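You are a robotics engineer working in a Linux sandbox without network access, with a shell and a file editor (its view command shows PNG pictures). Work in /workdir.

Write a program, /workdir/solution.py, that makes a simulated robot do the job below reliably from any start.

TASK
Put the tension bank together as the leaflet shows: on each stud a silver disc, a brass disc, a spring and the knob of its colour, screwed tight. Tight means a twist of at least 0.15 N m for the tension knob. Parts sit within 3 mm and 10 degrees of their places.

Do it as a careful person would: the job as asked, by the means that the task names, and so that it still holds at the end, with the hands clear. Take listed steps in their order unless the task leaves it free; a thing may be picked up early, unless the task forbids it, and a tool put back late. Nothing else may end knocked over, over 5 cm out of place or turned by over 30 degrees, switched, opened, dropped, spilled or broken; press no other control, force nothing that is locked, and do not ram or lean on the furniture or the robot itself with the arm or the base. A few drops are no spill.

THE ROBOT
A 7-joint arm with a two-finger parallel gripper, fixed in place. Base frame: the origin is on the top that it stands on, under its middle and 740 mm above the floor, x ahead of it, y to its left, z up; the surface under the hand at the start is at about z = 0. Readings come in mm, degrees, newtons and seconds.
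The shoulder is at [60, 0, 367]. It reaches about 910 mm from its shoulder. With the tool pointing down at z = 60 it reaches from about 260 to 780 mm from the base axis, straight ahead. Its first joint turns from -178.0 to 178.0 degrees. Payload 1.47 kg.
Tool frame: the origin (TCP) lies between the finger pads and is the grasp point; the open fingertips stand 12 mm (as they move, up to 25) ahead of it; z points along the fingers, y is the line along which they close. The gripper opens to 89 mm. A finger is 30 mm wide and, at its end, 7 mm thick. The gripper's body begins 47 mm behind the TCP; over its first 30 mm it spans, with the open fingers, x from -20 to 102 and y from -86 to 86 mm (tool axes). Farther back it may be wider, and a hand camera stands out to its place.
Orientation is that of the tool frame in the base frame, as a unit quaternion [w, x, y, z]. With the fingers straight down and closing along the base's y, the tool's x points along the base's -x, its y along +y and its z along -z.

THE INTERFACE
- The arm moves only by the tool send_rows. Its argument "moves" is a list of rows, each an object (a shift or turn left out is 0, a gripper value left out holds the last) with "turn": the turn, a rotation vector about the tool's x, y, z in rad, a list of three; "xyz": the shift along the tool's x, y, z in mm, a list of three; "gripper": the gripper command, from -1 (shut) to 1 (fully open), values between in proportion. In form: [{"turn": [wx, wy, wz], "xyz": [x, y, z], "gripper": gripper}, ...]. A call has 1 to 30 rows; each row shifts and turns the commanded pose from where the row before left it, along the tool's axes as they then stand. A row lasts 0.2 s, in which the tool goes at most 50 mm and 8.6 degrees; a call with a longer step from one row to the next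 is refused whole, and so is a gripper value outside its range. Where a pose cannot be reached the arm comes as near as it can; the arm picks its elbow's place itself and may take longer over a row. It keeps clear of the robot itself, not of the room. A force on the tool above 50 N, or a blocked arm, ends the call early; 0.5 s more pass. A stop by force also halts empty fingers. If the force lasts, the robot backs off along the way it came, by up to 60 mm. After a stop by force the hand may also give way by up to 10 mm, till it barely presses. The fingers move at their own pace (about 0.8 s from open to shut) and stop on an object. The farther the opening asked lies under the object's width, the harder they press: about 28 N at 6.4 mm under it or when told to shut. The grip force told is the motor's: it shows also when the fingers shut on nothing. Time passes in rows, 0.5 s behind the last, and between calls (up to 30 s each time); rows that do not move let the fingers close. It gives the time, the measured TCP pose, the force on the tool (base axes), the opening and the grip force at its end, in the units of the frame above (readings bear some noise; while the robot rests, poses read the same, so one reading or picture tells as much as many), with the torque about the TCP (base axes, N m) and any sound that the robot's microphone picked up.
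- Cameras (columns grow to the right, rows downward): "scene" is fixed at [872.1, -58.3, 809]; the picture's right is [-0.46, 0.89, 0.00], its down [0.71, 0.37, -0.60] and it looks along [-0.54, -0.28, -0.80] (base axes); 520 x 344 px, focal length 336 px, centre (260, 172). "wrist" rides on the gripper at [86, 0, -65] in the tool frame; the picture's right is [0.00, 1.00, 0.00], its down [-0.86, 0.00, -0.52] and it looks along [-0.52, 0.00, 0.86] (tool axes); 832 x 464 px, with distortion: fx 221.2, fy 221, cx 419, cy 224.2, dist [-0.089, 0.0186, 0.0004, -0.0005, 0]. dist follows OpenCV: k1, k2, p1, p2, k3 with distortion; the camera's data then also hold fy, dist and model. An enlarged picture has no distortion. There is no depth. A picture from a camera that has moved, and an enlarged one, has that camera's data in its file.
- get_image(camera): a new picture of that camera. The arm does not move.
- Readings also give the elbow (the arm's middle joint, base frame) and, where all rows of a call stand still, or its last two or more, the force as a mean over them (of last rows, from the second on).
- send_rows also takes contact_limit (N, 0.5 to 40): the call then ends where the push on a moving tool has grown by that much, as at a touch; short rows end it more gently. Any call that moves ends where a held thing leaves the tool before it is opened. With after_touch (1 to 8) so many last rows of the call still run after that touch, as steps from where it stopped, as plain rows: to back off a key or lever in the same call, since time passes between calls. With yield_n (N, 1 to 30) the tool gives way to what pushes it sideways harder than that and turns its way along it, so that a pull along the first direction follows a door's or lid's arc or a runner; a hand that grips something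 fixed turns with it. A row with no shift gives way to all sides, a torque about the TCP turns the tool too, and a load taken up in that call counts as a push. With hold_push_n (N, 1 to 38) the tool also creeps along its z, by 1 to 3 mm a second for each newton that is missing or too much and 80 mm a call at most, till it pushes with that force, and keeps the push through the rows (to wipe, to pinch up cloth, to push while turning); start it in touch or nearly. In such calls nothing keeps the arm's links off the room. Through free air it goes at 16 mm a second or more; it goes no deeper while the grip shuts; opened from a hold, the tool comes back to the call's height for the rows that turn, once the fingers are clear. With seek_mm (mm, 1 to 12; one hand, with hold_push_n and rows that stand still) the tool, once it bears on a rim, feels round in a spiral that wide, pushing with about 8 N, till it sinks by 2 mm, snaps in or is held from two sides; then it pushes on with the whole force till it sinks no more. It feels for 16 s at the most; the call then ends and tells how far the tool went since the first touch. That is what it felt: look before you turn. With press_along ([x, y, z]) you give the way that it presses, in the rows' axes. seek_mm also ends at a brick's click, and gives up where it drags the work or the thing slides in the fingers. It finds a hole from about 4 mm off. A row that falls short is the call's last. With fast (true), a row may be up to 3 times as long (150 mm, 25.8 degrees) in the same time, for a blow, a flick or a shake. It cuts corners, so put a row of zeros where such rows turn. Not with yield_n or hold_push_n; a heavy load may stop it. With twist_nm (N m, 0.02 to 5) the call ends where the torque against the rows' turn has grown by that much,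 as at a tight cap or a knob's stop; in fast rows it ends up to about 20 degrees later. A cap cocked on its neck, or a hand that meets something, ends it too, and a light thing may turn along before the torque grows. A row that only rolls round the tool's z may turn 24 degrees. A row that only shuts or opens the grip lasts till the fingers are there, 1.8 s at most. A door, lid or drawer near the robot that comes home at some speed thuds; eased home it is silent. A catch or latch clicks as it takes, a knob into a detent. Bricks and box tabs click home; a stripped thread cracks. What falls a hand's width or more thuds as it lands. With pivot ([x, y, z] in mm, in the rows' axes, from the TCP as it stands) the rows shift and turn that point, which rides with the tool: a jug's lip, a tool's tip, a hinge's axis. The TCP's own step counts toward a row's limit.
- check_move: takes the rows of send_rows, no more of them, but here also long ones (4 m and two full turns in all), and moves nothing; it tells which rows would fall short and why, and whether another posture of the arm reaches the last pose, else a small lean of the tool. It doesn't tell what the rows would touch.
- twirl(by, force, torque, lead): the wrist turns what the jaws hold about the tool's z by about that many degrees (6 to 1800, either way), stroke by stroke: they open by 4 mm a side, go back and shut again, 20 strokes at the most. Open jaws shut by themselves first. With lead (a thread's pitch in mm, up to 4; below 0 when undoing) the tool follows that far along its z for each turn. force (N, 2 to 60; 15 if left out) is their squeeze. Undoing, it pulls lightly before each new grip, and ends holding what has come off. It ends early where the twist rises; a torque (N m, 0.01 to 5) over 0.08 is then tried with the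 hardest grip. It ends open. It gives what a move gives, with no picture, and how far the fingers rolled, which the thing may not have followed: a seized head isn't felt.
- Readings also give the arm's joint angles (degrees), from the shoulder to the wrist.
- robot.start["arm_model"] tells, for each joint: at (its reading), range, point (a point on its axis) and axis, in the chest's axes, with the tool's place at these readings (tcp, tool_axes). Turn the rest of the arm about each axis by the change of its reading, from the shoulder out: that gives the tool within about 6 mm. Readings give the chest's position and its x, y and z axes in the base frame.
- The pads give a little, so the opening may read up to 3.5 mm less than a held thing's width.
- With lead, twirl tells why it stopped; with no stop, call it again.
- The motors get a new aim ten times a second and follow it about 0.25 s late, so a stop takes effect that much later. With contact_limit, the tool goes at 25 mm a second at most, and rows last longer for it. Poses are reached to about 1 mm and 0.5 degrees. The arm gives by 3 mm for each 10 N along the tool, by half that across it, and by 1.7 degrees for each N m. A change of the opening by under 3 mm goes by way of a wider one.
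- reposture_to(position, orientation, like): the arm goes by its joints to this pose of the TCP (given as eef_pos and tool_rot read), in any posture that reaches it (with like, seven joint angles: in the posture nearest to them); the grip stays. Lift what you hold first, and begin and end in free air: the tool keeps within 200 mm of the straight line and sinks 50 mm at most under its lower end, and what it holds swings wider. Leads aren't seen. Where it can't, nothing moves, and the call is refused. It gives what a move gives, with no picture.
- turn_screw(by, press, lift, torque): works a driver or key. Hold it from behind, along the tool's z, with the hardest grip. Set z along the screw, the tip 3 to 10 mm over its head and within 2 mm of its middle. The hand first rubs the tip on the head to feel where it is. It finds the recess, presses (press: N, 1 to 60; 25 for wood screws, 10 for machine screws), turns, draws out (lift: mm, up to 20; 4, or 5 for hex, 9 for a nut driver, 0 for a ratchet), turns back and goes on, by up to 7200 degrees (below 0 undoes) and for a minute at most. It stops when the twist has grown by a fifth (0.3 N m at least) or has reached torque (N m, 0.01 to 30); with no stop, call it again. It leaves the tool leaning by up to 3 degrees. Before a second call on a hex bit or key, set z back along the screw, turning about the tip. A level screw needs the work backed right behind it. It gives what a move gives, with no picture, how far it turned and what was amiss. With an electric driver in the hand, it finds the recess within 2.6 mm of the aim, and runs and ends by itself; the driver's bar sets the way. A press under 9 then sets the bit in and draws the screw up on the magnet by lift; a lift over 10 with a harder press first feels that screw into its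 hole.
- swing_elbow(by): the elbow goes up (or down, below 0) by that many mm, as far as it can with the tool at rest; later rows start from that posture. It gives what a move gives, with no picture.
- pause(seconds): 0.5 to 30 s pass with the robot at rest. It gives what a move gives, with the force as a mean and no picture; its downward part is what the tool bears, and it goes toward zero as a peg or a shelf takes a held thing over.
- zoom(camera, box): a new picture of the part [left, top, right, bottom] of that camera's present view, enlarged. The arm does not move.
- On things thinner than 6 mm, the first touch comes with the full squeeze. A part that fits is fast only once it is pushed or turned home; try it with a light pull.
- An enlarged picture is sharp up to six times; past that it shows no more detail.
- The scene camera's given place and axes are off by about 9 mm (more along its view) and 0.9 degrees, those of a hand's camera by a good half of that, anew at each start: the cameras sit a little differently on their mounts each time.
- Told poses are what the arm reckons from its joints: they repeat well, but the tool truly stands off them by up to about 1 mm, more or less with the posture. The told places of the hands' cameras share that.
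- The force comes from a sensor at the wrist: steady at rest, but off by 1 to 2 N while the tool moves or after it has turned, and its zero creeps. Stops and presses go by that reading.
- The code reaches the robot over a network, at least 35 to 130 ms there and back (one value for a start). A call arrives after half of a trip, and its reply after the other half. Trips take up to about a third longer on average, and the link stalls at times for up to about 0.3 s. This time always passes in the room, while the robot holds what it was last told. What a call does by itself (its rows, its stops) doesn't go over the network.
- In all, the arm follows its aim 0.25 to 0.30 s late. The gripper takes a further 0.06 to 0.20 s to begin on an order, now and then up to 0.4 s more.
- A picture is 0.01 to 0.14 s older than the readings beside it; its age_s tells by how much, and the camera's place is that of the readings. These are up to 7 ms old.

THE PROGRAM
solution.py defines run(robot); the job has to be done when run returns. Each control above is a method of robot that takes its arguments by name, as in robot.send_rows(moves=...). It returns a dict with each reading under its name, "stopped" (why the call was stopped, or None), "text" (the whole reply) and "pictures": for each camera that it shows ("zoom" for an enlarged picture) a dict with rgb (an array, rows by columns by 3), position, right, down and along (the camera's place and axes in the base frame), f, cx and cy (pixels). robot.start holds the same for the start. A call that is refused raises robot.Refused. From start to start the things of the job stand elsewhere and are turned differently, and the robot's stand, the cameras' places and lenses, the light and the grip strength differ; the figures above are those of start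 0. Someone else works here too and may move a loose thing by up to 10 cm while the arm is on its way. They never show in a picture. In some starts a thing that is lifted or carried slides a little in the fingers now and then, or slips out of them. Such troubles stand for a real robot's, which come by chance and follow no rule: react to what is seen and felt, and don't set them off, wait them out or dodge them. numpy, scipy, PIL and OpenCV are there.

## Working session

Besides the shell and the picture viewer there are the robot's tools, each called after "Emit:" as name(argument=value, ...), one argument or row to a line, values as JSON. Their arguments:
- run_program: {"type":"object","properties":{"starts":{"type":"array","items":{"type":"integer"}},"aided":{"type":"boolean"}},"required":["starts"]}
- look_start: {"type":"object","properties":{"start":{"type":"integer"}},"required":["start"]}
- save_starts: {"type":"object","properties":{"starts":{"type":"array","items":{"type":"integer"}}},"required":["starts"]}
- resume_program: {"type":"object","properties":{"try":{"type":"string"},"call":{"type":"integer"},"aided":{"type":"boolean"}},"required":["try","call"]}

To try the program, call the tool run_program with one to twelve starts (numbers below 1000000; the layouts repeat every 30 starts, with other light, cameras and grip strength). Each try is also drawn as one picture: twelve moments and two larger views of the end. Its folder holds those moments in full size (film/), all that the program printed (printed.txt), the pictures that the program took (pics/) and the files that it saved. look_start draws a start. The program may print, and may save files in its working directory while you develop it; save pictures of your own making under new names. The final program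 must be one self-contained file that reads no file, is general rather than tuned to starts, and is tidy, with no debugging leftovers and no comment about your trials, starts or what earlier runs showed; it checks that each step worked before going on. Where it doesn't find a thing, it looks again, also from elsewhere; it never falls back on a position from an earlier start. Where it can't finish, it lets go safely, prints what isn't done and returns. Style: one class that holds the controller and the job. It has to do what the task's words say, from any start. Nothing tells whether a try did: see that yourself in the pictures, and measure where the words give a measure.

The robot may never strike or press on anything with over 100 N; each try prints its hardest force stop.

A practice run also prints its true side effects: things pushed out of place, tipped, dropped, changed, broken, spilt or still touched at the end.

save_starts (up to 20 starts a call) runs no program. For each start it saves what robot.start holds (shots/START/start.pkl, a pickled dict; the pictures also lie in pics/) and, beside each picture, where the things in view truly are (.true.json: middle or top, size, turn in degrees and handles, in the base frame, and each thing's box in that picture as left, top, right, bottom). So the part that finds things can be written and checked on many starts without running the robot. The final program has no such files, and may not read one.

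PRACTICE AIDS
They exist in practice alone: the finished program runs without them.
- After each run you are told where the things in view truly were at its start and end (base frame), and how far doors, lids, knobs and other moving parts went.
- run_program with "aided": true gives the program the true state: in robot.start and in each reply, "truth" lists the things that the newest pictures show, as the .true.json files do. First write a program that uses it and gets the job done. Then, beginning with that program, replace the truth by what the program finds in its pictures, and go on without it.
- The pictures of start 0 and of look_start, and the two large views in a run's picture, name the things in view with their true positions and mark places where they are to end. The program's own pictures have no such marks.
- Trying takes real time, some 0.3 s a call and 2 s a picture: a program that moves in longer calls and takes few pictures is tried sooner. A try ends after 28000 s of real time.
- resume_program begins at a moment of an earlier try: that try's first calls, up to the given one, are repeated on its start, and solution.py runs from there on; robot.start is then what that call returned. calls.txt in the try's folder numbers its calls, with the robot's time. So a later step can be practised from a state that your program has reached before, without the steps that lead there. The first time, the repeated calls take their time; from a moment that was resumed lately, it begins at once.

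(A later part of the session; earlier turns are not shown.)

Emit:
run_program(
  starts=[2012,2013,2014,2015,2016,2017,2018,2019,2020,2021,2022,2023],
  aided=false,
)

```text
start 2012: the program ran to its end; ended at 1460 s after 630 calls; force stops 0; side effects: none; picture: runs/038_start2012/film.png
truly, at the start (base frame, mm): lower tension disc middle [403.0, 191.0, 19.0], turned -45.0 degrees; upper tension disc middle [679.0, -85.0, 19.0], turned -45.0 degrees; cone spring middle [223.0, -42.0, 8.0], turned 153.0 degrees; lower tension disc middle [357.0, 237.0, 19.0], turned -45.0 degrees; upper tension disc middle [725.0, -131.0, 19.0], turned -45.0 degrees; cone spring middle [409.0, 284.0, 8.0], turned -95.0 degrees; lower tension disc middle [357.0, 145.0, 19.0], turned -45.0 degrees; upper tension disc middle [633.0, -131.0, 19.0], turned -45.0 degrees; cone spring middle [432.0, -117.0, 16.0], turned -17.0 degrees; lower tension disc middle [311.0, 191.0, 19.0], turned -45.0 degrees; upper tension disc middle [679.0, -177.0, 19.0], turned -45.0 degrees; cone spring middle [218.0, 160.0, 16.0], turned 103.0 degrees; tension knob middle [653.0, -287.0, 16.0], turned 59.0 degrees; tension knob middle [634.0, -29.0, 16.0], turned 119.0 degrees; tension knob middle [450.0, -238.0, 16.0], turned 140.0 degrees; tension knob middle [583.0, -327.0, 16.0], turned 25.0 degrees
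truly, at the end (base frame, mm): lower tension disc middle [458.0, 16.0, 30.0], turned -83.0 degrees; upper tension disc middle [411.0, 62.0, 35.0], turned -31.0 degrees; cone spring middle [457.0, 16.0, 46.0], turned 65.0 degrees; lower tension disc middle [411.0, 61.0, 30.0], turned -67.0 degrees; upper tension disc middle [549.0, -77.0, 35.0], turned -50.0 degrees; cone spring middle [504.0, -30.0, 46.0], turned -129.0 degrees; lower tension disc middle [549.0, -77.0, 30.0], turned -80.0 degrees; upper tension disc middle [504.0, -30.0, 35.0], turned -42.0 degrees; cone spring middle [413.0, 62.0, 46.0], turned 10.0 degrees; lower tension disc middle [503.0, -30.0, 30.0], turned -82.0 degrees; upper tension disc middle [457.0, 16.0, 35.0], turned -32.0 degrees; cone spring middle [550.0, -76.0, 46.0], turned 60.0 degrees; tension knob middle [411.0, 62.0, 62.0], turned 40.0 degrees; tension knob middle [457.0, 16.0, 62.0], turned 89.0 degrees; tension knob middle [503.0, -30.0, 62.0], turned 131.0 degrees; tension knob middle [549.0, -76.0, 62.0], turned 13.0 degrees
The yellow knob holds 0.35 N m.
The green knob holds 0.33 N m.
The red knob holds 0.30 N m.
The blue knob holds 0.28 N m.
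The tension bank is assembled and tight.

start 2013: the program ran to its end; ended at 1429 s after 643 calls; force stops 0; side effects: none; picture: runs/038_start2013/film.png
truly, at the start (base frame, mm): lower tension disc middle [300.0, 420.0, 19.0], turned 0.0 degrees; upper tension disc middle [690.0, 420.0, 19.0], turned 0.0 degrees; cone spring middle [174.0, 403.0, 16.0], turned -43.0 degrees; lower tension disc middle [235.0, 420.0, 19.0], turned 0.0 degrees; upper tension disc middle [755.0, 420.0, 19.0], turned 0.0 degrees; cone spring middle [251.0, 209.0, 16.0], turned -109.0 degrees; lower tension disc middle [300.0, 355.0, 19.0], turned 0.0 degrees; upper tension disc middle [690.0, 355.0, 19.0], turned 0.0 degrees; cone spring middle [432.0, 166.0, 16.0], turned -36.0 degrees; lower tension disc middle [235.0, 355.0, 19.0], turned 0.0 degrees; upper tension disc middle [755.0, 355.0, 19.0], turned 0.0 degrees; cone spring middle [485.0, 427.0, 16.0], turned 67.0 degrees; tension knob middle [491.0, 227.0, 16.0], turned -157.0 degrees; tension knob middle [801.0, 173.0, 16.0], turned -56.0 degrees; tension knob middle [584.0, 148.0, 16.0], turned 27.0 degrees; tension knob middle [582.0, 422.0, 16.0], turned -171.0 degrees
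truly, at the end (base frame, mm): lower tension disc middle [527.0, 335.0, 30.0], turned -25.0 degrees; upper tension disc middle [462.0, 335.0, 35.0], turned 5.0 degrees; cone spring middle [529.0, 335.0, 46.0], turned -78.0 degrees; lower tension disc middle [397.0, 334.0, 30.0], turned -29.0 degrees; upper tension disc middle [398.0, 335.0, 35.0], turned 11.0 degrees; cone spring middle [593.0, 336.0, 46.0], turned -125.0 degrees; lower tension disc middle [593.0, 334.0, 30.0], turned -22.0 degrees; upper tension disc middle [593.0, 335.0, 35.0], turned 3.0 degrees; cone spring middle [398.0, 336.0, 46.0], turned -23.0 degrees; lower tension disc middle [463.0, 335.0, 30.0], turned -31.0 degrees; upper tension disc middle [528.0, 334.0, 35.0], turned -2.0 degrees; cone spring middle [463.0, 335.0, 46.0], turned 62.0 degrees; tension knob middle [398.0, 335.0, 62.0], turned 162.0 degrees; tension knob middle [463.0, 335.0, 62.0], turned -83.0 degrees; tension knob middle [528.0, 335.0, 62.0], turned -5.0 degrees; tension knob middle [593.0, 335.0, 62.0], turned 103.0 degrees
The yellow knob holds 0.29 N m.
The green knob holds 0.28 N m.
The red knob holds 0.28 N m.
Setback: a blue knob has moved, or is hidden from over it
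Setback: a blue knob is not where it was
The blue knob holds 0.27 N m.
The tension bank is assembled and tight.

start 2014: the program ran to its end; ended at 1295 s after 536 calls; force stops 0; side effects: none; picture: runs/038_start2014/film.png
truly, at the start (base frame, mm): lower tension disc middle [550.0, -420.0, 19.0], turned 180.0 degrees; upper tension disc middle [160.0, -420.0, 19.0], turned 180.0 degrees; cone spring middle [572.0, -155.0, 16.0], turned 117.0 degrees; lower tension disc middle [615.0, -420.0, 19.0], turned 180.0 degrees; upper tension disc middle [95.0, -420.0, 19.0], turned 180.0 degrees; cone spring middle [442.0, -404.0, 16.0], turned -12.0 degrees; lower tension disc middle [550.0, -355.0, 19.0], turned 180.0 degrees; upper tension disc middle [160.0, -355.0, 19.0], turned 180.0 degrees; cone spring middle [426.0, -192.0, 16.0], turned 122.0 degrees; lower tension disc middle [615.0, -355.0, 19.0], turned 180.0 degrees; upper tension disc middle [95.0, -355.0, 19.0], turned 180.0 degrees; cone spring middle [337.0, -163.0, 16.0], turned -153.0 degrees; tension knob middle [24.0, -393.0, 16.0], turned 36.0 degrees; tension knob middle [22.0, -245.0, 16.0], turned -35.0 degrees; tension knob middle [278.0, -194.0, 16.0], turned -13.0 degrees; tension knob middle [30.0, -300.0, 16.0], turned 135.0 degrees
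truly, at the end (base frame, mm): lower tension disc middle [322.0, -334.0, 30.0], turned 119.0 degrees; upper tension disc middle [387.0, -334.0, 35.0], turned 161.0 degrees; cone spring middle [452.0, -335.0, 46.0], turned 93.0 degrees; lower tension disc middle [256.0, -334.0, 30.0], turned 130.0 degrees; upper tension disc middle [452.0, -335.0, 35.0], turned 174.0 degrees; cone spring middle [257.0, -335.0, 46.0], turned 8.0 degrees; lower tension disc middle [451.0, -335.0, 30.0], turned 132.0 degrees; upper tension disc middle [257.0, -334.0, 35.0], turned 174.0 degrees; cone spring middle [386.0, -334.0, 46.0], turned 110.0 degrees; lower tension disc middle [386.0, -334.0, 30.0], turned 119.0 degrees; upper tension disc middle [322.0, -334.0, 35.0], turned 173.0 degrees; cone spring middle [321.0, -335.0, 46.0], turned -166.0 degrees; tension knob middle [452.0, -335.0, 62.0], turned 56.0 degrees; tension knob middle [387.0, -334.0, 62.0], turned -36.0 degrees; tension knob middle [322.0, -334.0, 62.0], turned -61.0 degrees; tension knob middle [257.0, -333.0, 62.0], turned 165.0 degrees
Setback: a spring has moved, or is hidden from over it
Setback: a spring is not where it was
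The yellow knob holds 0.27 N m.
The green knob holds 0.28 N m.
The red knob holds 0.28 N m.
The blue knob holds 0.29 N m.
The tension bank is assembled and tight.

start 2015: the program ran to its end; ended at 1389 s after 617 calls; force stops 0; side effects: none; picture: runs/038_start2015/film.png
truly, at the start (base frame, mm): lower tension disc middle [150.0, 420.0, 19.0], turned 0.0 degrees; upper tension disc middle [540.0, 420.0, 19.0], turned 0.0 degrees; cone spring middle [107.0, 270.0, 16.0], turned -54.0 degrees; lower tension disc middle [85.0, 420.0, 19.0], turned 0.0 degrees; upper tension disc middle [605.0, 420.0, 19.0], turned 0.0 degrees; cone spring middle [28.0, 444.0, 16.0], turned -8.0 degrees; lower tension disc middle [150.0, 355.0, 19.0], turned 0.0 degrees; upper tension disc middle [540.0, 355.0, 19.0], turned 0.0 degrees; cone spring middle [409.0, 136.0, 12.0], turned -61.0 degrees; lower tension disc middle [85.0, 355.0, 19.0], turned 0.0 degrees; upper tension disc middle [605.0, 355.0, 19.0], turned 0.0 degrees; cone spring middle [288.0, 449.0, 16.0], turned -17.0 degrees; tension knob middle [326.0, 205.0, 16.0], turned 138.0 degrees; tension knob middle [553.0, 274.0, 16.0], turned 135.0 degrees; tension knob middle [704.0, 225.0, 16.0], turned -49.0 degrees; tension knob middle [690.0, 461.0, 16.0], turned 140.0 degrees
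truly, at the end (base frame, mm): lower tension disc middle [247.0, 335.0, 30.0], turned -11.0 degrees; upper tension disc middle [247.0, 335.0, 35.0], turned 19.0 degrees; cone spring middle [443.0, 335.0, 46.0], turned -93.0 degrees; lower tension disc middle [443.0, 334.0, 30.0], turned -44.0 degrees; upper tension disc middle [378.0, 335.0, 35.0], turned 6.0 degrees; cone spring middle [378.0, 335.0, 46.0], turned -69.0 degrees; lower tension disc middle [312.0, 335.0, 30.0], turned -22.0 degrees; upper tension disc middle [312.0, 335.0, 35.0], turned 14.0 degrees; cone spring middle [314.0, 336.0, 46.0], turned -102.0 degrees; lower tension disc middle [377.0, 334.0, 30.0], turned -37.0 degrees; upper tension disc middle [443.0, 335.0, 35.0], turned 7.0 degrees; cone spring middle [247.0, 335.0, 46.0], turned 9.0 degrees; tension knob middle [248.0, 335.0, 62.0], turned 108.0 degrees; tension knob middle [313.0, 335.0, 62.0], turned 121.0 degrees; tension knob middle [378.0, 335.0, 62.0], turned -59.0 degrees; tension knob middle [443.0, 335.0, 62.0], turned 109.0 degrees
The yellow knob holds 0.27 N m.
The green knob holds 0.28 N m.
The red knob holds 0.29 N m.
The blue knob holds 0.29 N m.
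The tension bank is assembled and tight.

start 2016: the program ran to its end; ended at 2008 s after 619 calls; force stops 0; side effects: none; picture: runs/038_start2016/film.png
truly, at the start (base frame, mm): lower tension disc middle [403.0, 191.0, 19.0], turned -45.0 degrees; upper tension disc middle [679.0, -85.0, 19.0], turned -45.0 degrees; cone spring middle [439.0, -74.0, 16.0], turned 176.0 degrees; lower tension disc middle [357.0, 237.0, 19.0], turned -45.0 degrees; upper tension disc middle [725.0, -131.0, 19.0], turned -45.0 degrees; cone spring middle [454.0, -126.0, 16.0], turned 81.0 degrees; lower tension disc middle [357.0, 145.0, 19.0], turned -45.0 degrees; upper tension disc middle [633.0, -131.0, 19.0], turned -45.0 degrees; cone spring middle [320.0, 301.0, 16.0], turned 136.0 degrees; lower tension disc middle [311.0, 191.0, 19.0], turned -45.0 degrees; upper tension disc middle [679.0, -177.0, 19.0], turned -45.0 degrees; cone spring middle [193.0, 182.0, 16.0], turned -43.0 degrees; tension knob middle [689.0, -292.0, 16.0], turned 57.0 degrees; tension knob middle [598.0, -338.0, 16.0], turned -125.0 degrees; tension knob middle [585.0, 52.0, 16.0], turned 84.0 degrees; tension knob middle [555.0, -209.0, 16.0], turned -11.0 degrees
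truly, at the end (base frame, mm): lower tension disc middle [504.0, -30.0, 30.0], turned -80.0 degrees; upper tension disc middle [412.0, 62.0, 36.0], turned -54.0 degrees; cone spring middle [458.0, 16.0, 46.0], turned 159.0 degrees; lower tension disc middle [412.0, 62.0, 31.0], turned -74.0 degrees; upper tension disc middle [458.0, 16.0, 35.0], turned -33.0 degrees; cone spring middle [411.0, 63.0, 46.0], turned -137.0 degrees; lower tension disc middle [549.0, -77.0, 30.0], turned -86.0 degrees; upper tension disc middle [503.0, -30.0, 35.0], turned -35.0 degrees; cone spring middle [551.0, -76.0, 46.0], turned 93.0 degrees; lower tension disc middle [458.0, 15.0, 30.0], turned -77.0 degrees; upper tension disc middle [549.0, -77.0, 35.0], turned -38.0 degrees; cone spring middle [505.0, -31.0, 46.0], turned -73.0 degrees; tension knob middle [411.0, 62.0, 62.0], turned -96.0 degrees; tension knob middle [458.0, 16.0, 62.0], turned -124.0 degrees; tension knob middle [504.0, -30.0, 62.0], turned 39.0 degrees; tension knob middle [549.0, -76.0, 62.0], turned -29.0 degrees
Setback: the fingers did not close across a spring
Setback: a spring is not where it was
Setback: a move ended early (the held thing left the tool; the commanded pose is now the measured one)
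Setback: the yellow knob is not tight yet
Setback: the yellow knob is not tight yet
Setback: the yellow knob is not tight yet
The green knob holds 0.29 N m.
The red knob holds 0.28 N m.
The blue knob holds 0.30 N m.
Not done: the yellow knob is not tight

start 2017: the program ran to its end; ended at 1296 s after 523 calls; force stops 0; side effects: none; picture: runs/038_start2017/film.png
truly, at the start (base frame, mm): lower tension disc middle [550.0, -420.0, 19.0], turned 180.0 degrees; upper tension disc middle [160.0, -420.0, 19.0], turned 180.0 degrees; cone spring middle [336.0, -433.0, 16.0], turned -2.0 degrees; lower tension disc middle [615.0, -420.0, 19.0], turned 180.0 degrees; upper tension disc middle [95.0, -420.0, 19.0], turned 180.0 degrees; cone spring middle [496.0, -420.0, 16.0], turned -119.0 degrees; lower tension disc middle [550.0, -355.0, 19.0], turned 180.0 degrees; upper tension disc middle [160.0, -355.0, 19.0], turned 180.0 degrees; cone spring middle [683.0, -364.0, 16.0], turned -67.0 degrees; lower tension disc middle [615.0, -355.0, 19.0], turned 180.0 degrees; upper tension disc middle [95.0, -355.0, 19.0], turned 180.0 degrees; cone spring middle [417.0, -151.0, 16.0], turned -34.0 degrees; tension knob middle [42.0, -484.0, 8.0], turned -157.0 degrees; tension knob middle [291.0, -423.0, 16.0], turned -46.0 degrees; tension knob middle [382.0, -248.0, 16.0], turned -160.0 degrees; tension knob middle [134.0, -187.0, 16.0], turned -123.0 degrees
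truly, at the end (base frame, mm): lower tension disc middle [387.0, -336.0, 30.0], turned 136.0 degrees; upper tension disc middle [452.0, -336.0, 35.0], turned 169.0 degrees; cone spring middle [388.0, -336.0, 46.0], turned 21.0 degrees; lower tension disc middle [257.0, -335.0, 30.0], turned 135.0 degrees; upper tension disc middle [322.0, -335.0, 35.0], turned 167.0 degrees; cone spring middle [258.0, -336.0, 46.0], turned -127.0 degrees; lower tension disc middle [322.0, -335.0, 30.0], turned 122.0 degrees; upper tension disc middle [257.0, -335.0, 35.0], turned 166.0 degrees; cone spring middle [322.0, -336.0, 46.0], turned -85.0 degrees; lower tension disc middle [452.0, -335.0, 30.0], turned 128.0 degrees; upper tension disc middle [387.0, -335.0, 35.0], turned 171.0 degrees; cone spring middle [452.0, -336.0, 46.0], turned -63.0 degrees; tension knob middle [452.0, -335.0, 62.0], turned -162.0 degrees; tension knob middle [387.0, -335.0, 62.0], turned -71.0 degrees; tension knob middle [322.0, -335.0, 62.0], turned 102.0 degrees; tension knob middle [257.0, -335.0, 62.0], turned -150.0 degrees
The yellow knob holds 0.30 N m.
The green knob holds 0.29 N m.
The red knob holds 0.28 N m.
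The blue knob holds 0.31 N m.
The tension bank is assembled and tight.

start 2018: the program ran to its end; ended at 1297 s after 559 calls; force stops 0; side effects: none; picture: runs/038_start2018/film.png
truly, at the start (base frame, mm): lower tension disc middle [250.0, 420.0, 19.0], turned 0.0 degrees; upper tension disc middle [640.0, 420.0, 19.0], turned 0.0 degrees; cone spring middle [433.0, 178.0, 16.0], turned 76.0 degrees; lower tension disc middle [185.0, 420.0, 19.0], turned 0.0 degrees; upper tension disc middle [705.0, 420.0, 19.0], turned 0.0 degrees; cone spring middle [123.0, 455.0, 16.0], turned 51.0 degrees; lower tension disc middle [250.0, 355.0, 19.0], turned 0.0 degrees; upper tension disc middle [640.0, 355.0, 19.0], turned 0.0 degrees; cone spring middle [304.0, 240.0, 16.0], turned 69.0 degrees; lower tension disc middle [185.0, 355.0, 19.0], turned 0.0 degrees; upper tension disc middle [705.0, 355.0, 19.0], turned 0.0 degrees; cone spring middle [486.0, 226.0, 16.0], turned 41.0 degrees; tension knob middle [667.0, 286.0, 16.0], turned 159.0 degrees; tension knob middle [755.0, 210.0, 16.0], turned 15.0 degrees; tension knob middle [546.0, 204.0, 16.0], turned 28.0 degrees; tension knob middle [499.0, 422.0, 16.0], turned 80.0 degrees
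truly, at the end (base frame, mm): lower tension disc middle [478.0, 334.0, 30.0], turned -37.0 degrees; upper tension disc middle [348.0, 335.0, 35.0], turned 11.0 degrees; cone spring middle [348.0, 336.0, 46.0], turned 100.0 degrees; lower tension disc middle [348.0, 334.0, 30.0], turned -27.0 degrees; upper tension disc middle [413.0, 334.0, 35.0], turned 4.0 degrees; cone spring middle [478.0, 334.0, 46.0], turned 15.0 degrees; lower tension disc middle [542.0, 335.0, 30.0], turned -27.0 degrees; upper tension disc middle [478.0, 335.0, 35.0], turned 6.0 degrees; cone spring middle [543.0, 335.0, 46.0], turned 58.0 degrees; lower tension disc middle [413.0, 334.0, 30.0], turned -33.0 degrees; upper tension disc middle [542.0, 335.0, 35.0], turned 3.0 degrees; cone spring middle [413.0, 336.0, 46.0], turned 65.0 degrees; tension knob middle [348.0, 335.0, 62.0], turned 150.0 degrees; tension knob middle [413.0, 334.0, 62.0], turned 7.0 degrees; tension knob middle [478.0, 334.0, 62.0], turned 14.0 degrees; tension knob middle [543.0, 334.0, 62.0], turned 38.0 degrees
The yellow knob holds 0.28 N m.
The green knob holds 0.29 N m.
The red knob holds 0.25 N m.
The blue knob holds 0.26 N m.
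The tension bank is assembled and tight.

start 2019: the program ran to its end; ended at 1419 s after 591 calls; force stops 0; side effects: none; picture: runs/038_start2019/film.png
truly, at the start (base frame, mm): lower tension disc middle [200.0, 420.0, 19.0], turned 0.0 degrees; upper tension disc middle [590.0, 420.0, 19.0], turned 0.0 degrees; cone spring middle [279.0, 243.0, 16.0], turned -82.0 degrees; lower tension disc middle [135.0, 420.0, 19.0], turned 0.0 degrees; upper tension disc middle [655.0, 420.0, 19.0], turned 0.0 degrees; cone spring middle [76.0, 474.0, 12.0], turned -162.0 degrees; lower tension disc middle [200.0, 355.0, 19.0], turned 0.0 degrees; upper tension disc middle [590.0, 355.0, 19.0], turned 0.0 degrees; cone spring middle [59.0, 301.0, 16.0], turned -169.0 degrees; lower tension disc middle [135.0, 355.0, 19.0], turned 0.0 degrees; upper tension disc middle [655.0, 355.0, 19.0], turned 0.0 degrees; cone spring middle [269.0, 126.0, 8.0], turned 79.0 degrees; tension knob middle [462.0, 157.0, 16.0], turned 119.0 degrees; tension knob middle [390.0, 248.0, 16.0], turned -151.0 degrees; tension knob middle [732.0, 451.0, 16.0], turned 97.0 degrees; tension knob middle [349.0, 173.0, 16.0], turned -50.0 degrees
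truly, at the end (base frame, mm): lower tension disc middle [298.0, 335.0, 30.0], turned -24.0 degrees; upper tension disc middle [298.0, 335.0, 35.0], turned 6.0 degrees; cone spring middle [494.0, 336.0, 46.0], turned -89.0 degrees; lower tension disc middle [427.0, 335.0, 30.0], turned -36.0 degrees; upper tension disc middle [363.0, 335.0, 35.0], turned 10.0 degrees; cone spring middle [362.0, 334.0, 46.0], turned 156.0 degrees; lower tension disc middle [492.0, 334.0, 30.0], turned -38.0 degrees; upper tension disc middle [492.0, 335.0, 35.0], turned 1.0 degrees; cone spring middle [298.0, 336.0, 46.0], turned 167.0 degrees; lower tension disc middle [363.0, 335.0, 30.0], turned -25.0 degrees; upper tension disc middle [428.0, 335.0, 35.0], turned 11.0 degrees; cone spring middle [429.0, 336.0, 46.0], turned 20.0 degrees; tension knob middle [298.0, 335.0, 62.0], turned 13.0 degrees; tension knob middle [363.0, 335.0, 62.0], turned -174.0 degrees; tension knob middle [428.0, 335.0, 62.0], turned 76.0 degrees; tension knob middle [493.0, 335.0, 62.0], turned -74.0 degrees
Setback: a spring has moved, or is hidden from over it
Setback: a spring is not where it was
The yellow knob holds 0.28 N m.
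The green knob holds 0.29 N m.
The red knob holds 0.25 N m.
The blue knob holds 0.28 N m.
The tension bank is assembled and tight.

start 2020: the program ran to its end; ended at 1352 s after 592 calls; force stops 0; side effects: none; picture: runs/038_start2020/film.png
truly, at the start (base frame, mm): lower tension disc middle [686.0, 92.0, 19.0], turned -135.0 degrees; upper tension disc middle [410.0, -184.0, 19.0], turned -135.0 degrees; cone spring middle [460.0, 146.0, 16.0], turned 19.0 degrees; lower tension disc middle [732.0, 138.0, 19.0], turned -135.0 degrees; upper tension disc middle [364.0, -230.0, 19.0], turned -135.0 degrees; cone spring middle [263.0, 113.0, 8.0], turned -88.0 degrees; lower tension disc middle [640.0, 138.0, 19.0], turned -135.0 degrees; upper tension disc middle [364.0, -138.0, 19.0], turned -135.0 degrees; cone spring middle [398.0, 151.0, 16.0], turned -167.0 degrees; lower tension disc middle [686.0, 184.0, 19.0], turned -135.0 degrees; upper tension disc middle [318.0, -184.0, 19.0], turned -135.0 degrees; cone spring middle [502.0, 324.0, 8.0], turned 46.0 degrees; tension knob middle [436.0, -375.0, 8.0], turned -1.0 degrees; tension knob middle [198.0, -171.0, 16.0], turned 38.0 degrees; tension knob middle [453.0, 84.0, 16.0], turned 167.0 degrees; tension knob middle [287.0, -45.0, 16.0], turned -79.0 degrees
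truly, at the end (base frame, mm): lower tension disc middle [465.0, -9.0, 30.0], turned 174.0 degrees; upper tension disc middle [557.0, 83.0, 35.0], turned -49.0 degrees; cone spring middle [465.0, -10.0, 46.0], turned -3.0 degrees; lower tension disc middle [557.0, 83.0, 30.0], turned -96.0 degrees; upper tension disc middle [464.0, -9.0, 35.0], turned -149.0 degrees; cone spring middle [511.0, 37.0, 46.0], turned -107.0 degrees; lower tension disc middle [418.0, -55.0, 30.0], turned 159.0 degrees; upper tension disc middle [418.0, -55.0, 35.0], turned -142.0 degrees; cone spring middle [420.0, -56.0, 46.0], turned 149.0 degrees; lower tension disc middle [510.0, 36.0, 30.0], turned -103.0 degrees; upper tension disc middle [511.0, 36.0, 35.0], turned -147.0 degrees; cone spring middle [558.0, 82.0, 46.0], turned 88.0 degrees; tension knob middle [557.0, 82.0, 62.0], turned -39.0 degrees; tension knob middle [511.0, 37.0, 62.0], turned 58.0 degrees; tension knob middle [465.0, -9.0, 62.0], turned 160.0 degrees; tension knob middle [419.0, -55.0, 62.0], turned -110.0 degrees
The yellow knob holds 0.29 N m.
The green knob holds 0.27 N m.
The red knob holds 0.28 N m.
The blue knob holds 0.27 N m.
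The tension bank is assembled and tight.

start 2021: the program ran to its end; ended at 1534 s after 680 calls; force stops 0; side effects: none; picture: runs/038_start2021/film.png
truly, at the start (base frame, mm): lower tension disc middle [250.0, 420.0, 19.0], turned 0.0 degrees; upper tension disc middle [640.0, 420.0, 19.0], turned 0.0 degrees; cone spring middle [399.0, 127.0, 8.0], turned -60.0 degrees; lower tension disc middle [185.0, 420.0, 19.0], turned 0.0 degrees; upper tension disc middle [705.0, 420.0, 19.0], turned 0.0 degrees; cone spring middle [376.0, 415.0, 16.0], turned -23.0 degrees; lower tension disc middle [250.0, 355.0, 19.0], turned 0.0 degrees; upper tension disc middle [640.0, 355.0, 19.0], turned 0.0 degrees; cone spring middle [138.0, 478.0, 8.0], turned -5.0 degrees; lower tension disc middle [185.0, 355.0, 19.0], turned 0.0 degrees; upper tension disc middle [705.0, 355.0, 19.0], turned 0.0 degrees; cone spring middle [212.0, 275.0, 16.0], turned 47.0 degrees; tension knob middle [491.0, 438.0, 16.0], turned 69.0 degrees; tension knob middle [482.0, 232.0, 16.0], turned 120.0 degrees; tension knob middle [733.0, 285.0, 16.0], turned -66.0 degrees; tension knob middle [568.0, 444.0, 16.0], turned 55.0 degrees
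truly, at the end (base frame, mm): lower tension disc middle [413.0, 334.0, 30.0], turned -25.0 degrees; upper tension disc middle [347.0, 334.0, 35.0], turned 9.0 degrees; cone spring middle [348.0, 335.0, 46.0], turned -110.0 degrees; lower tension disc middle [348.0, 334.0, 30.0], turned -27.0 degrees; upper tension disc middle [477.0, 335.0, 35.0], turned -3.0 degrees; cone spring middle [413.0, 336.0, 46.0], turned -24.0 degrees; lower tension disc middle [542.0, 335.0, 30.0], turned -28.0 degrees; upper tension disc middle [413.0, 334.0, 35.0], turned 11.0 degrees; cone spring middle [544.0, 335.0, 46.0], turned -55.0 degrees; lower tension disc middle [478.0, 335.0, 30.0], turned -37.0 degrees; upper tension disc middle [543.0, 335.0, 35.0], turned 6.0 degrees; cone spring middle [478.0, 336.0, 46.0], turned 16.0 degrees; tension knob middle [348.0, 334.0, 62.0], turned 31.0 degrees; tension knob middle [413.0, 334.0, 62.0], turned 104.0 degrees; tension knob middle [478.0, 334.0, 62.0], turned -85.0 degrees; tension knob middle [543.0, 334.0, 62.0], turned 17.0 degrees
Setback: a move ended early (it was hindered)
The yellow knob holds 0.35 N m.
The green knob holds 0.27 N m.
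The red knob holds 0.29 N m.
The blue knob holds 0.30 N m.
The tension bank is assembled and tight.

start 2022: the program ran to its end; ended at 1284 s after 542 calls; force stops 0; side effects: none; picture: runs/038_start2022/film.png
truly, at the start (base frame, mm): lower tension disc middle [420.0, 450.0, 19.0], turned -90.0 degrees; upper tension disc middle [420.0, 60.0, 19.0], turned -90.0 degrees; cone spring middle [229.0, 147.0, 16.0], turned -12.0 degrees; lower tension disc middle [420.0, 515.0, 19.0], turned -90.0 degrees; upper tension disc middle [420.0, -5.0, 19.0], turned -90.0 degrees; cone spring middle [150.0, 439.0, 16.0], turned -143.0 degrees; lower tension disc middle [355.0, 450.0, 19.0], turned -90.0 degrees; upper tension disc middle [355.0, 60.0, 19.0], turned -90.0 degrees; cone spring middle [306.0, 483.0, 16.0], turned -80.0 degrees; lower tension disc middle [355.0, 515.0, 19.0], turned -90.0 degrees; upper tension disc middle [355.0, -5.0, 19.0], turned -90.0 degrees; cone spring middle [443.0, 576.0, 16.0], turned -78.0 degrees; tension knob middle [443.0, 241.0, 16.0], turned 171.0 degrees; tension knob middle [227.0, 384.0, 16.0], turned 89.0 degrees; tension knob middle [418.0, -88.0, 16.0], turned -7.0 degrees; tension knob middle [366.0, -102.0, 16.0], turned 54.0 degrees
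truly, at the end (base frame, mm): lower tension disc middle [334.0, 157.0, 30.0], turned -138.0 degrees; upper tension disc middle [335.0, 287.0, 35.0], turned -105.0 degrees; cone spring middle [335.0, 157.0, 46.0], turned -28.0 degrees; lower tension disc middle [335.0, 352.0, 30.0], turned -45.0 degrees; upper tension disc middle [335.0, 222.0, 35.0], turned -94.0 degrees; cone spring middle [336.0, 352.0, 46.0], turned -151.0 degrees; lower tension disc middle [335.0, 222.0, 30.0], turned -138.0 degrees; upper tension disc middle [335.0, 157.0, 35.0], turned -78.0 degrees; cone spring middle [336.0, 222.0, 46.0], turned -109.0 degrees; lower tension disc middle [335.0, 287.0, 30.0], turned -162.0 degrees; upper tension disc middle [335.0, 352.0, 35.0], turned -44.0 degrees; cone spring middle [336.0, 287.0, 46.0], turned -67.0 degrees; tension knob middle [335.0, 352.0, 62.0], turned 155.0 degrees; tension knob middle [335.0, 287.0, 62.0], turned 31.0 degrees; tension knob middle [335.0, 222.0, 62.0], turned 12.0 degrees; tension knob middle [335.0, 157.0, 62.0], turned 75.0 degrees
The yellow knob holds 0.28 N m.
The green knob holds 0.27 N m.
The red knob holds 0.29 N m.
The blue knob holds 0.27 N m.
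The tension bank is assembled and tight.

start 2023: the program ran to its end; ended at 1366 s after 559 calls; force stops 0; side effects: none; picture: runs/038_start2023/film.png
truly, at the start (base frame, mm): lower tension disc middle [250.0, 420.0, 19.0], turned 0.0 degrees; upper tension disc middle [640.0, 420.0, 19.0], turned 0.0 degrees; cone spring middle [195.0, 290.0, 16.0], turned 156.0 degrees; lower tension disc middle [185.0, 420.0, 19.0], turned 0.0 degrees; upper tension disc middle [705.0, 420.0, 19.0], turned 0.0 degrees; cone spring middle [270.0, 179.0, 16.0], turned -142.0 degrees; lower tension disc middle [250.0, 355.0, 19.0], turned 0.0 degrees; upper tension disc middle [640.0, 355.0, 19.0], turned 0.0 degrees; cone spring middle [524.0, 186.0, 16.0], turned 115.0 degrees; lower tension disc middle [185.0, 355.0, 19.0], turned 0.0 degrees; upper tension disc middle [705.0, 355.0, 19.0], turned 0.0 degrees; cone spring middle [123.0, 455.0, 16.0], turned 14.0 degrees; tension knob middle [574.0, 419.0, 16.0], turned -93.0 degrees; tension knob middle [355.0, 251.0, 16.0], turned 142.0 degrees; tension knob middle [414.0, 175.0, 16.0], turned -47.0 degrees; tension knob middle [529.0, 455.0, 16.0], turned -1.0 degrees
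truly, at the end (base frame, mm): lower tension disc middle [412.0, 335.0, 30.0], turned -27.0 degrees; upper tension disc middle [347.0, 335.0, 35.0], turned 7.0 degrees; cone spring middle [413.0, 335.0, 46.0], turned 136.0 degrees; lower tension disc middle [478.0, 334.0, 30.0], turned -37.0 degrees; upper tension disc middle [412.0, 335.0, 35.0], turned 10.0 degrees; cone spring middle [543.0, 336.0, 46.0], turned -170.0 degrees; lower tension disc middle [543.0, 334.0, 30.0], turned -28.0 degrees; upper tension disc middle [477.0, 335.0, 35.0], turned 8.0 degrees; cone spring middle [478.0, 335.0, 46.0], turned 178.0 degrees; lower tension disc middle [347.0, 335.0, 30.0], turned -28.0 degrees; upper tension disc middle [543.0, 334.0, 35.0], turned 5.0 degrees; cone spring middle [347.0, 335.0, 46.0], turned -17.0 degrees; tension knob middle [348.0, 335.0, 62.0], turned -119.0 degrees; tension knob middle [413.0, 335.0, 62.0], turned 87.0 degrees; tension knob middle [478.0, 334.0, 62.0], turned -68.0 degrees; tension knob middle [543.0, 334.0, 62.0], turned -58.0 degrees
Setback: what looked like a brass disc is a yellow knob
Setback: a spring has moved, or is hidden from over it
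Setback: a spring is not where it was
The yellow knob holds 0.28 N m.
The green knob holds 0.28 N m.
The red knob holds 0.27 N m.
The blue knob holds 0.28 N m.
The tension bank is assembled and tight.
```

```bash
cd /workdir; cmp solution.py dev/final_038.py && echo same; cat runs/038_start2016/printed.txt; awk '$1>=330 && $1<=500' runs/038_start2016/calls.txt | awk '{printf "%s:%s:%s ", $1,$2,substr($4,1,6)}' | fold -w 220; echo; ls runs/038_start2016/pics | grep png | sort -n | tail -42 | tr '\n' ' '
```

```text
same
Setback: the fingers did not close across a spring
Setback: a spring is not where it was
Setback: a move ended early (the held thing left the tool; the commanded pose is now the measured one)
Setback: the yellow knob is not tight yet
Setback: the yellow knob is not tight yet
Setback: the yellow knob is not tight yet
The green knob holds 0.29 N m.
The red knob holds 0.28 N m.
The blue knob holds 0.30 N m.
Not done: the yellow knob is not tight
330:461.1:repost 331:461.1:get_im 332:465.4:repost 333:465.5:get_im 334:480.8:repost 335:480.9:zoom 336:483.5:send_r 337:484.5:repost 338:484.6:check_ 339:485.8:send_r 340:485.9:zoom 341:487.4:check_ 342:488.4:send_r 343
:491.7:send_r 344:493.1:send_r 345:494.3:send_r 346:495.7:send_r 347:497.8:repost 348:497.8:check_ 349:497.9:zoom 350:500.0:send_r 351:502.0:send_r 352:504.4:send_r 353:505.7:send_r 354:506.9:send_r 355:506.9:zoom 356:50
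9.1:repost 357:509.1:zoom 358:513.4:send_r 359:514.7:repost 360:514.7:check_ 361:515.9:send_r 362:516.0:zoom 363:517.9:check_ 364:518.9:send_r 365:522.1:send_r 366:523.8:send_r 367:525.0:send_r 368:526.5:send_r 369:527.4
:repost 370:528.8:send_r 371:530.5:repost 372:530.5:get_im 373:536.9:repost 374:537.0:zoom 375:543.3:send_r 376:544.5:repost 377:544.5:check_ 378:545.8:send_r 379:545.8:zoom 380:547.7:check_ 381:548.7:send_r 382:551.9:se
nd_r 383:553.1:send_r 384:554.3:send_r 385:555.7:send_r 386:557.8:repost 387:557.9:check_ 388:557.9:zoom 389:560.3:send_r 390:562.3:send_r 391:563.3:send_r 392:564.5:send_r 393:565.8:send_r 394:565.8:zoom 395:567.5:send_
r 396:569.6:repost 397:569.7:zoom 398:569.8:zoom 399:570.9:repost 400:574.3:send_r 401:640.0:twirl 402:700.4:twirl 403:761.4:twirl 404:821.9:twirl 405:826.1:send_r 406:827.3:send_r 407:828.3:send_r 408:829.4:send_r 409:8
30.4:send_r 410:831.4:send_r 411:832.4:send_r 412:833.4:send_r 413:834.4:send_r 414:835.4:send_r 415:836.4:send_r 416:837.4:send_r 417:838.4:send_r 418:839.4:send_r 419:840.4:send_r 420:841.4:send_r 421:842.4:send_r 422:
843.6:send_r 423:843.7:zoom 424:844.7:send_r 425:849.2:repost 426:849.2:zoom 427:849.3:zoom 428:850.5:repost 429:853.9:send_r 430:918.6:twirl 431:979.3:twirl 432:1039.8:twirl 433:1101.1:twirl 434:1105.3:send_r 435:1106.5
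:send_r 436:1107.5:send_r 437:1108.5:send_r 438:1109.5:send_r 439:1110.5:send_r 440:1111.5:send_r 441:1112.5:send_r 442:1113.6:send_r 443:1114.6:send_r 444:1115.6:send_r 445:1116.6:send_r 446:1117.6:send_r 447:1118.6:sen
d_r 448:1119.6:send_r 449:1120.6:send_r 450:1121.6:send_r 451:1122.8:send_r 452:1122.9:zoom 453:1123.9:send_r 454:1128.3:repost 455:1128.4:zoom 456:1128.5:zoom 457:1129.6:repost 458:1133.0:send_r 459:1197.5:twirl 460:125
8.3:twirl 461:1318.8:twirl 462:1379.2:twirl 463:1383.4:send_r 464:1384.7:send_r 465:1385.7:send_r 466:1386.8:send_r 467:1387.8:send_r 468:1388.8:send_r 469:1389.8:send_r 470:1390.8:send_r 471:1391.9:send_r 472:1392.9:sen
d_r 473:1393.9:send_r 474:1394.9:send_r 475:1395.9:send_r 476:1396.9:send_r 477:1397.9:send_r 478:1398.9:send_r 479:1400.5:send_r 480:1401.8:send_r 481:1401.8:zoom 482:1405.2:repost 483:1405.3:zoom 484:1408.5:send_r 485:
1409.6:repost 486:1409.6:check_ 487:1410.8:send_r 488:1410.9:zoom 489:1412.7:check_ 490:1413.7:send_r 491:1416.9:send_r 492:1418.1:send_r 493:1419.3:send_r 494:1420.7:send_r 495:1422.6:repost 496:1422.7:check_ 497:1422.7
:zoom 498:1424.9:send_r 499:1426.8:send_r 500:1427.8:send_r 
374_wrist.png 377_zoom.png 382_zoom.png 391_zoom.png 398_zoom.png 400_zoom.png 405_zoom.png 415_wrist.png 418_zoom.png 423_zoom.png 432_zoom.png 439_zoom.png 442_zoom.png 443_zoom.png 472_zoom.png 475_zoom.png 476_zoom.png 505_zoom.png 508_zoom.png 509_zoom.png 537_zoom.png 539_zoom.png 544_zoom.png 553_zoom.png 562_zoom.png 565_zoom.png 566_zoom.png 582_zoom.png 584_zoom.png 589_zoom.png 598_zoom.png 607_zoom.png 610_zoom.png 611_zoom.png 630_zoom.png 632_zoom.png 637_zoom.png 646_zoom.png 655_zoom.png 658_zoom.png 659_zoom.png 679_zoom.png 
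```

View /workdir/runs/038_start2016/film.png

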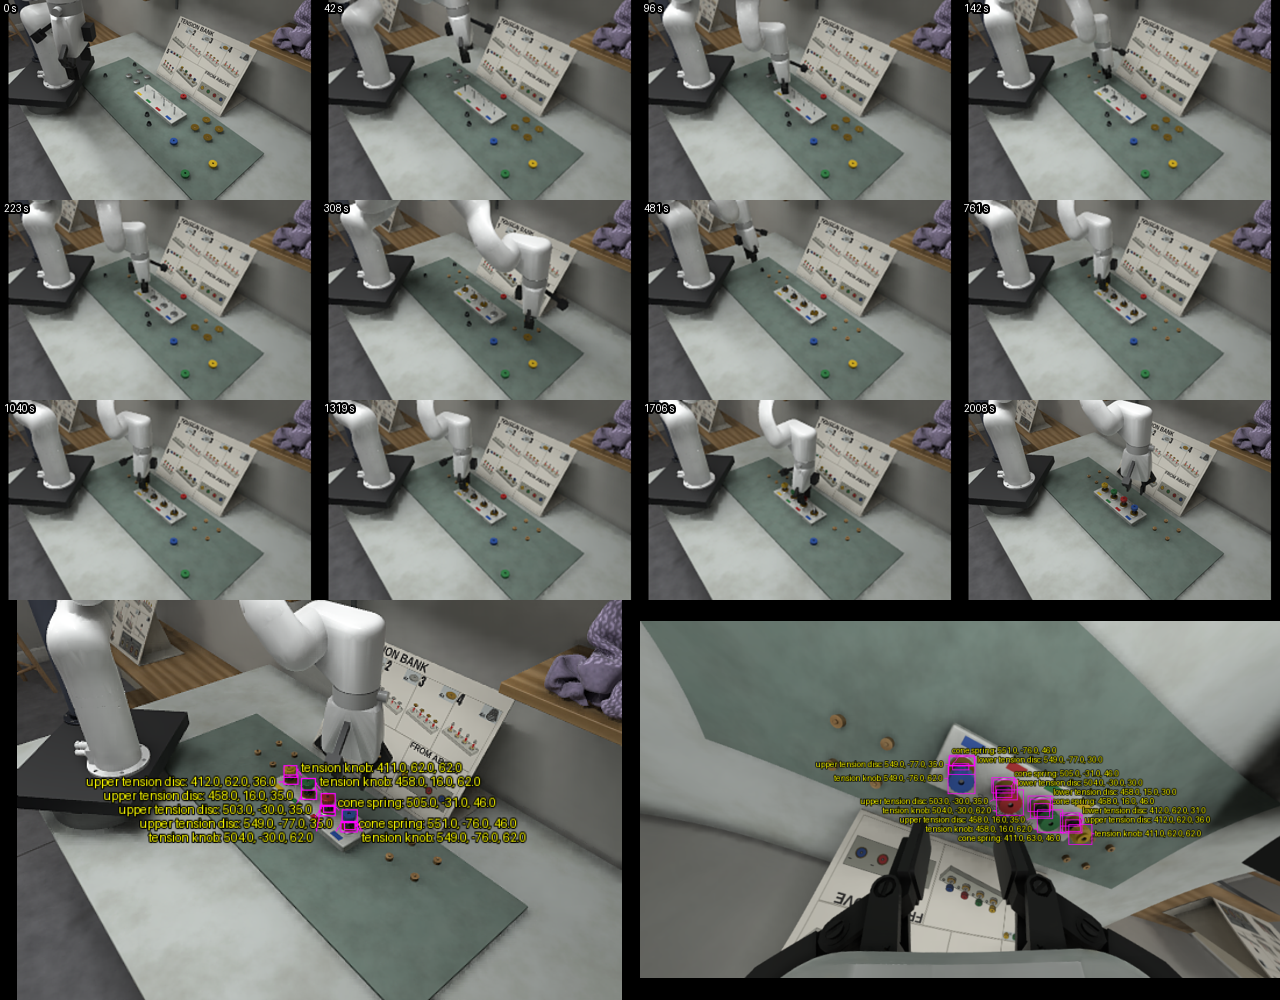

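```bash
cd /workdir; ls runs | tail -20; cmp solution.py dev/final_038.py && echo same; wc solution.py; ls runs/038_start2016; ls runs/038_start2016/pics | tail -60
```

```text
036_start2003
036_start2004
036_start2005
036_start2007
036_start2008
036_start2009
036_start2011
037_start2011
038_start2012
038_start2013
038_start2014
038_start2015
038_start2016
038_start2017
038_start2018
038_start2019
038_start2020
038_start2021
038_start2022
038_start2023
same
 1652 10186 86083 solution.py
calls.txt
film
film.png
pics
printed.txt
solution.py
442_zoom.json
442_zoom.png
443_zoom.json
443_zoom.png
472_zoom.json
472_zoom.png
475_zoom.json
475_zoom.png
476_zoom.json
476_zoom.png
505_zoom.json
505_zoom.png
508_zoom.json
508_zoom.png
509_zoom.json
509_zoom.png
537_zoom.json
537_zoom.png
539_zoom.json
539_zoom.png
544_zoom.json
544_zoom.png
553_zoom.json
553_zoom.png
562_zoom.json
562_zoom.png
565_zoom.json
565_zoom.png
566_zoom.json
566_zoom.png
582_zoom.json
582_zoom.png
584_zoom.json
584_zoom.png
589_zoom.json
589_zoom.png
598_zoom.json
598_zoom.png
607_zoom.json
607_zoom.png
610_zoom.json
610_zoom.png
611_zoom.json
611_zoom.png
630_zoom.json
630_zoom.png
632_zoom.json
632_zoom.png
637_zoom.json
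637_zoom.png
646_zoom.json
646_zoom.png
655_zoom.json
655_zoom.png
658_zoom.json
658_zoom.png
659_zoom.json
659_zoom.png
679_zoom.json
679_zoom.png
```

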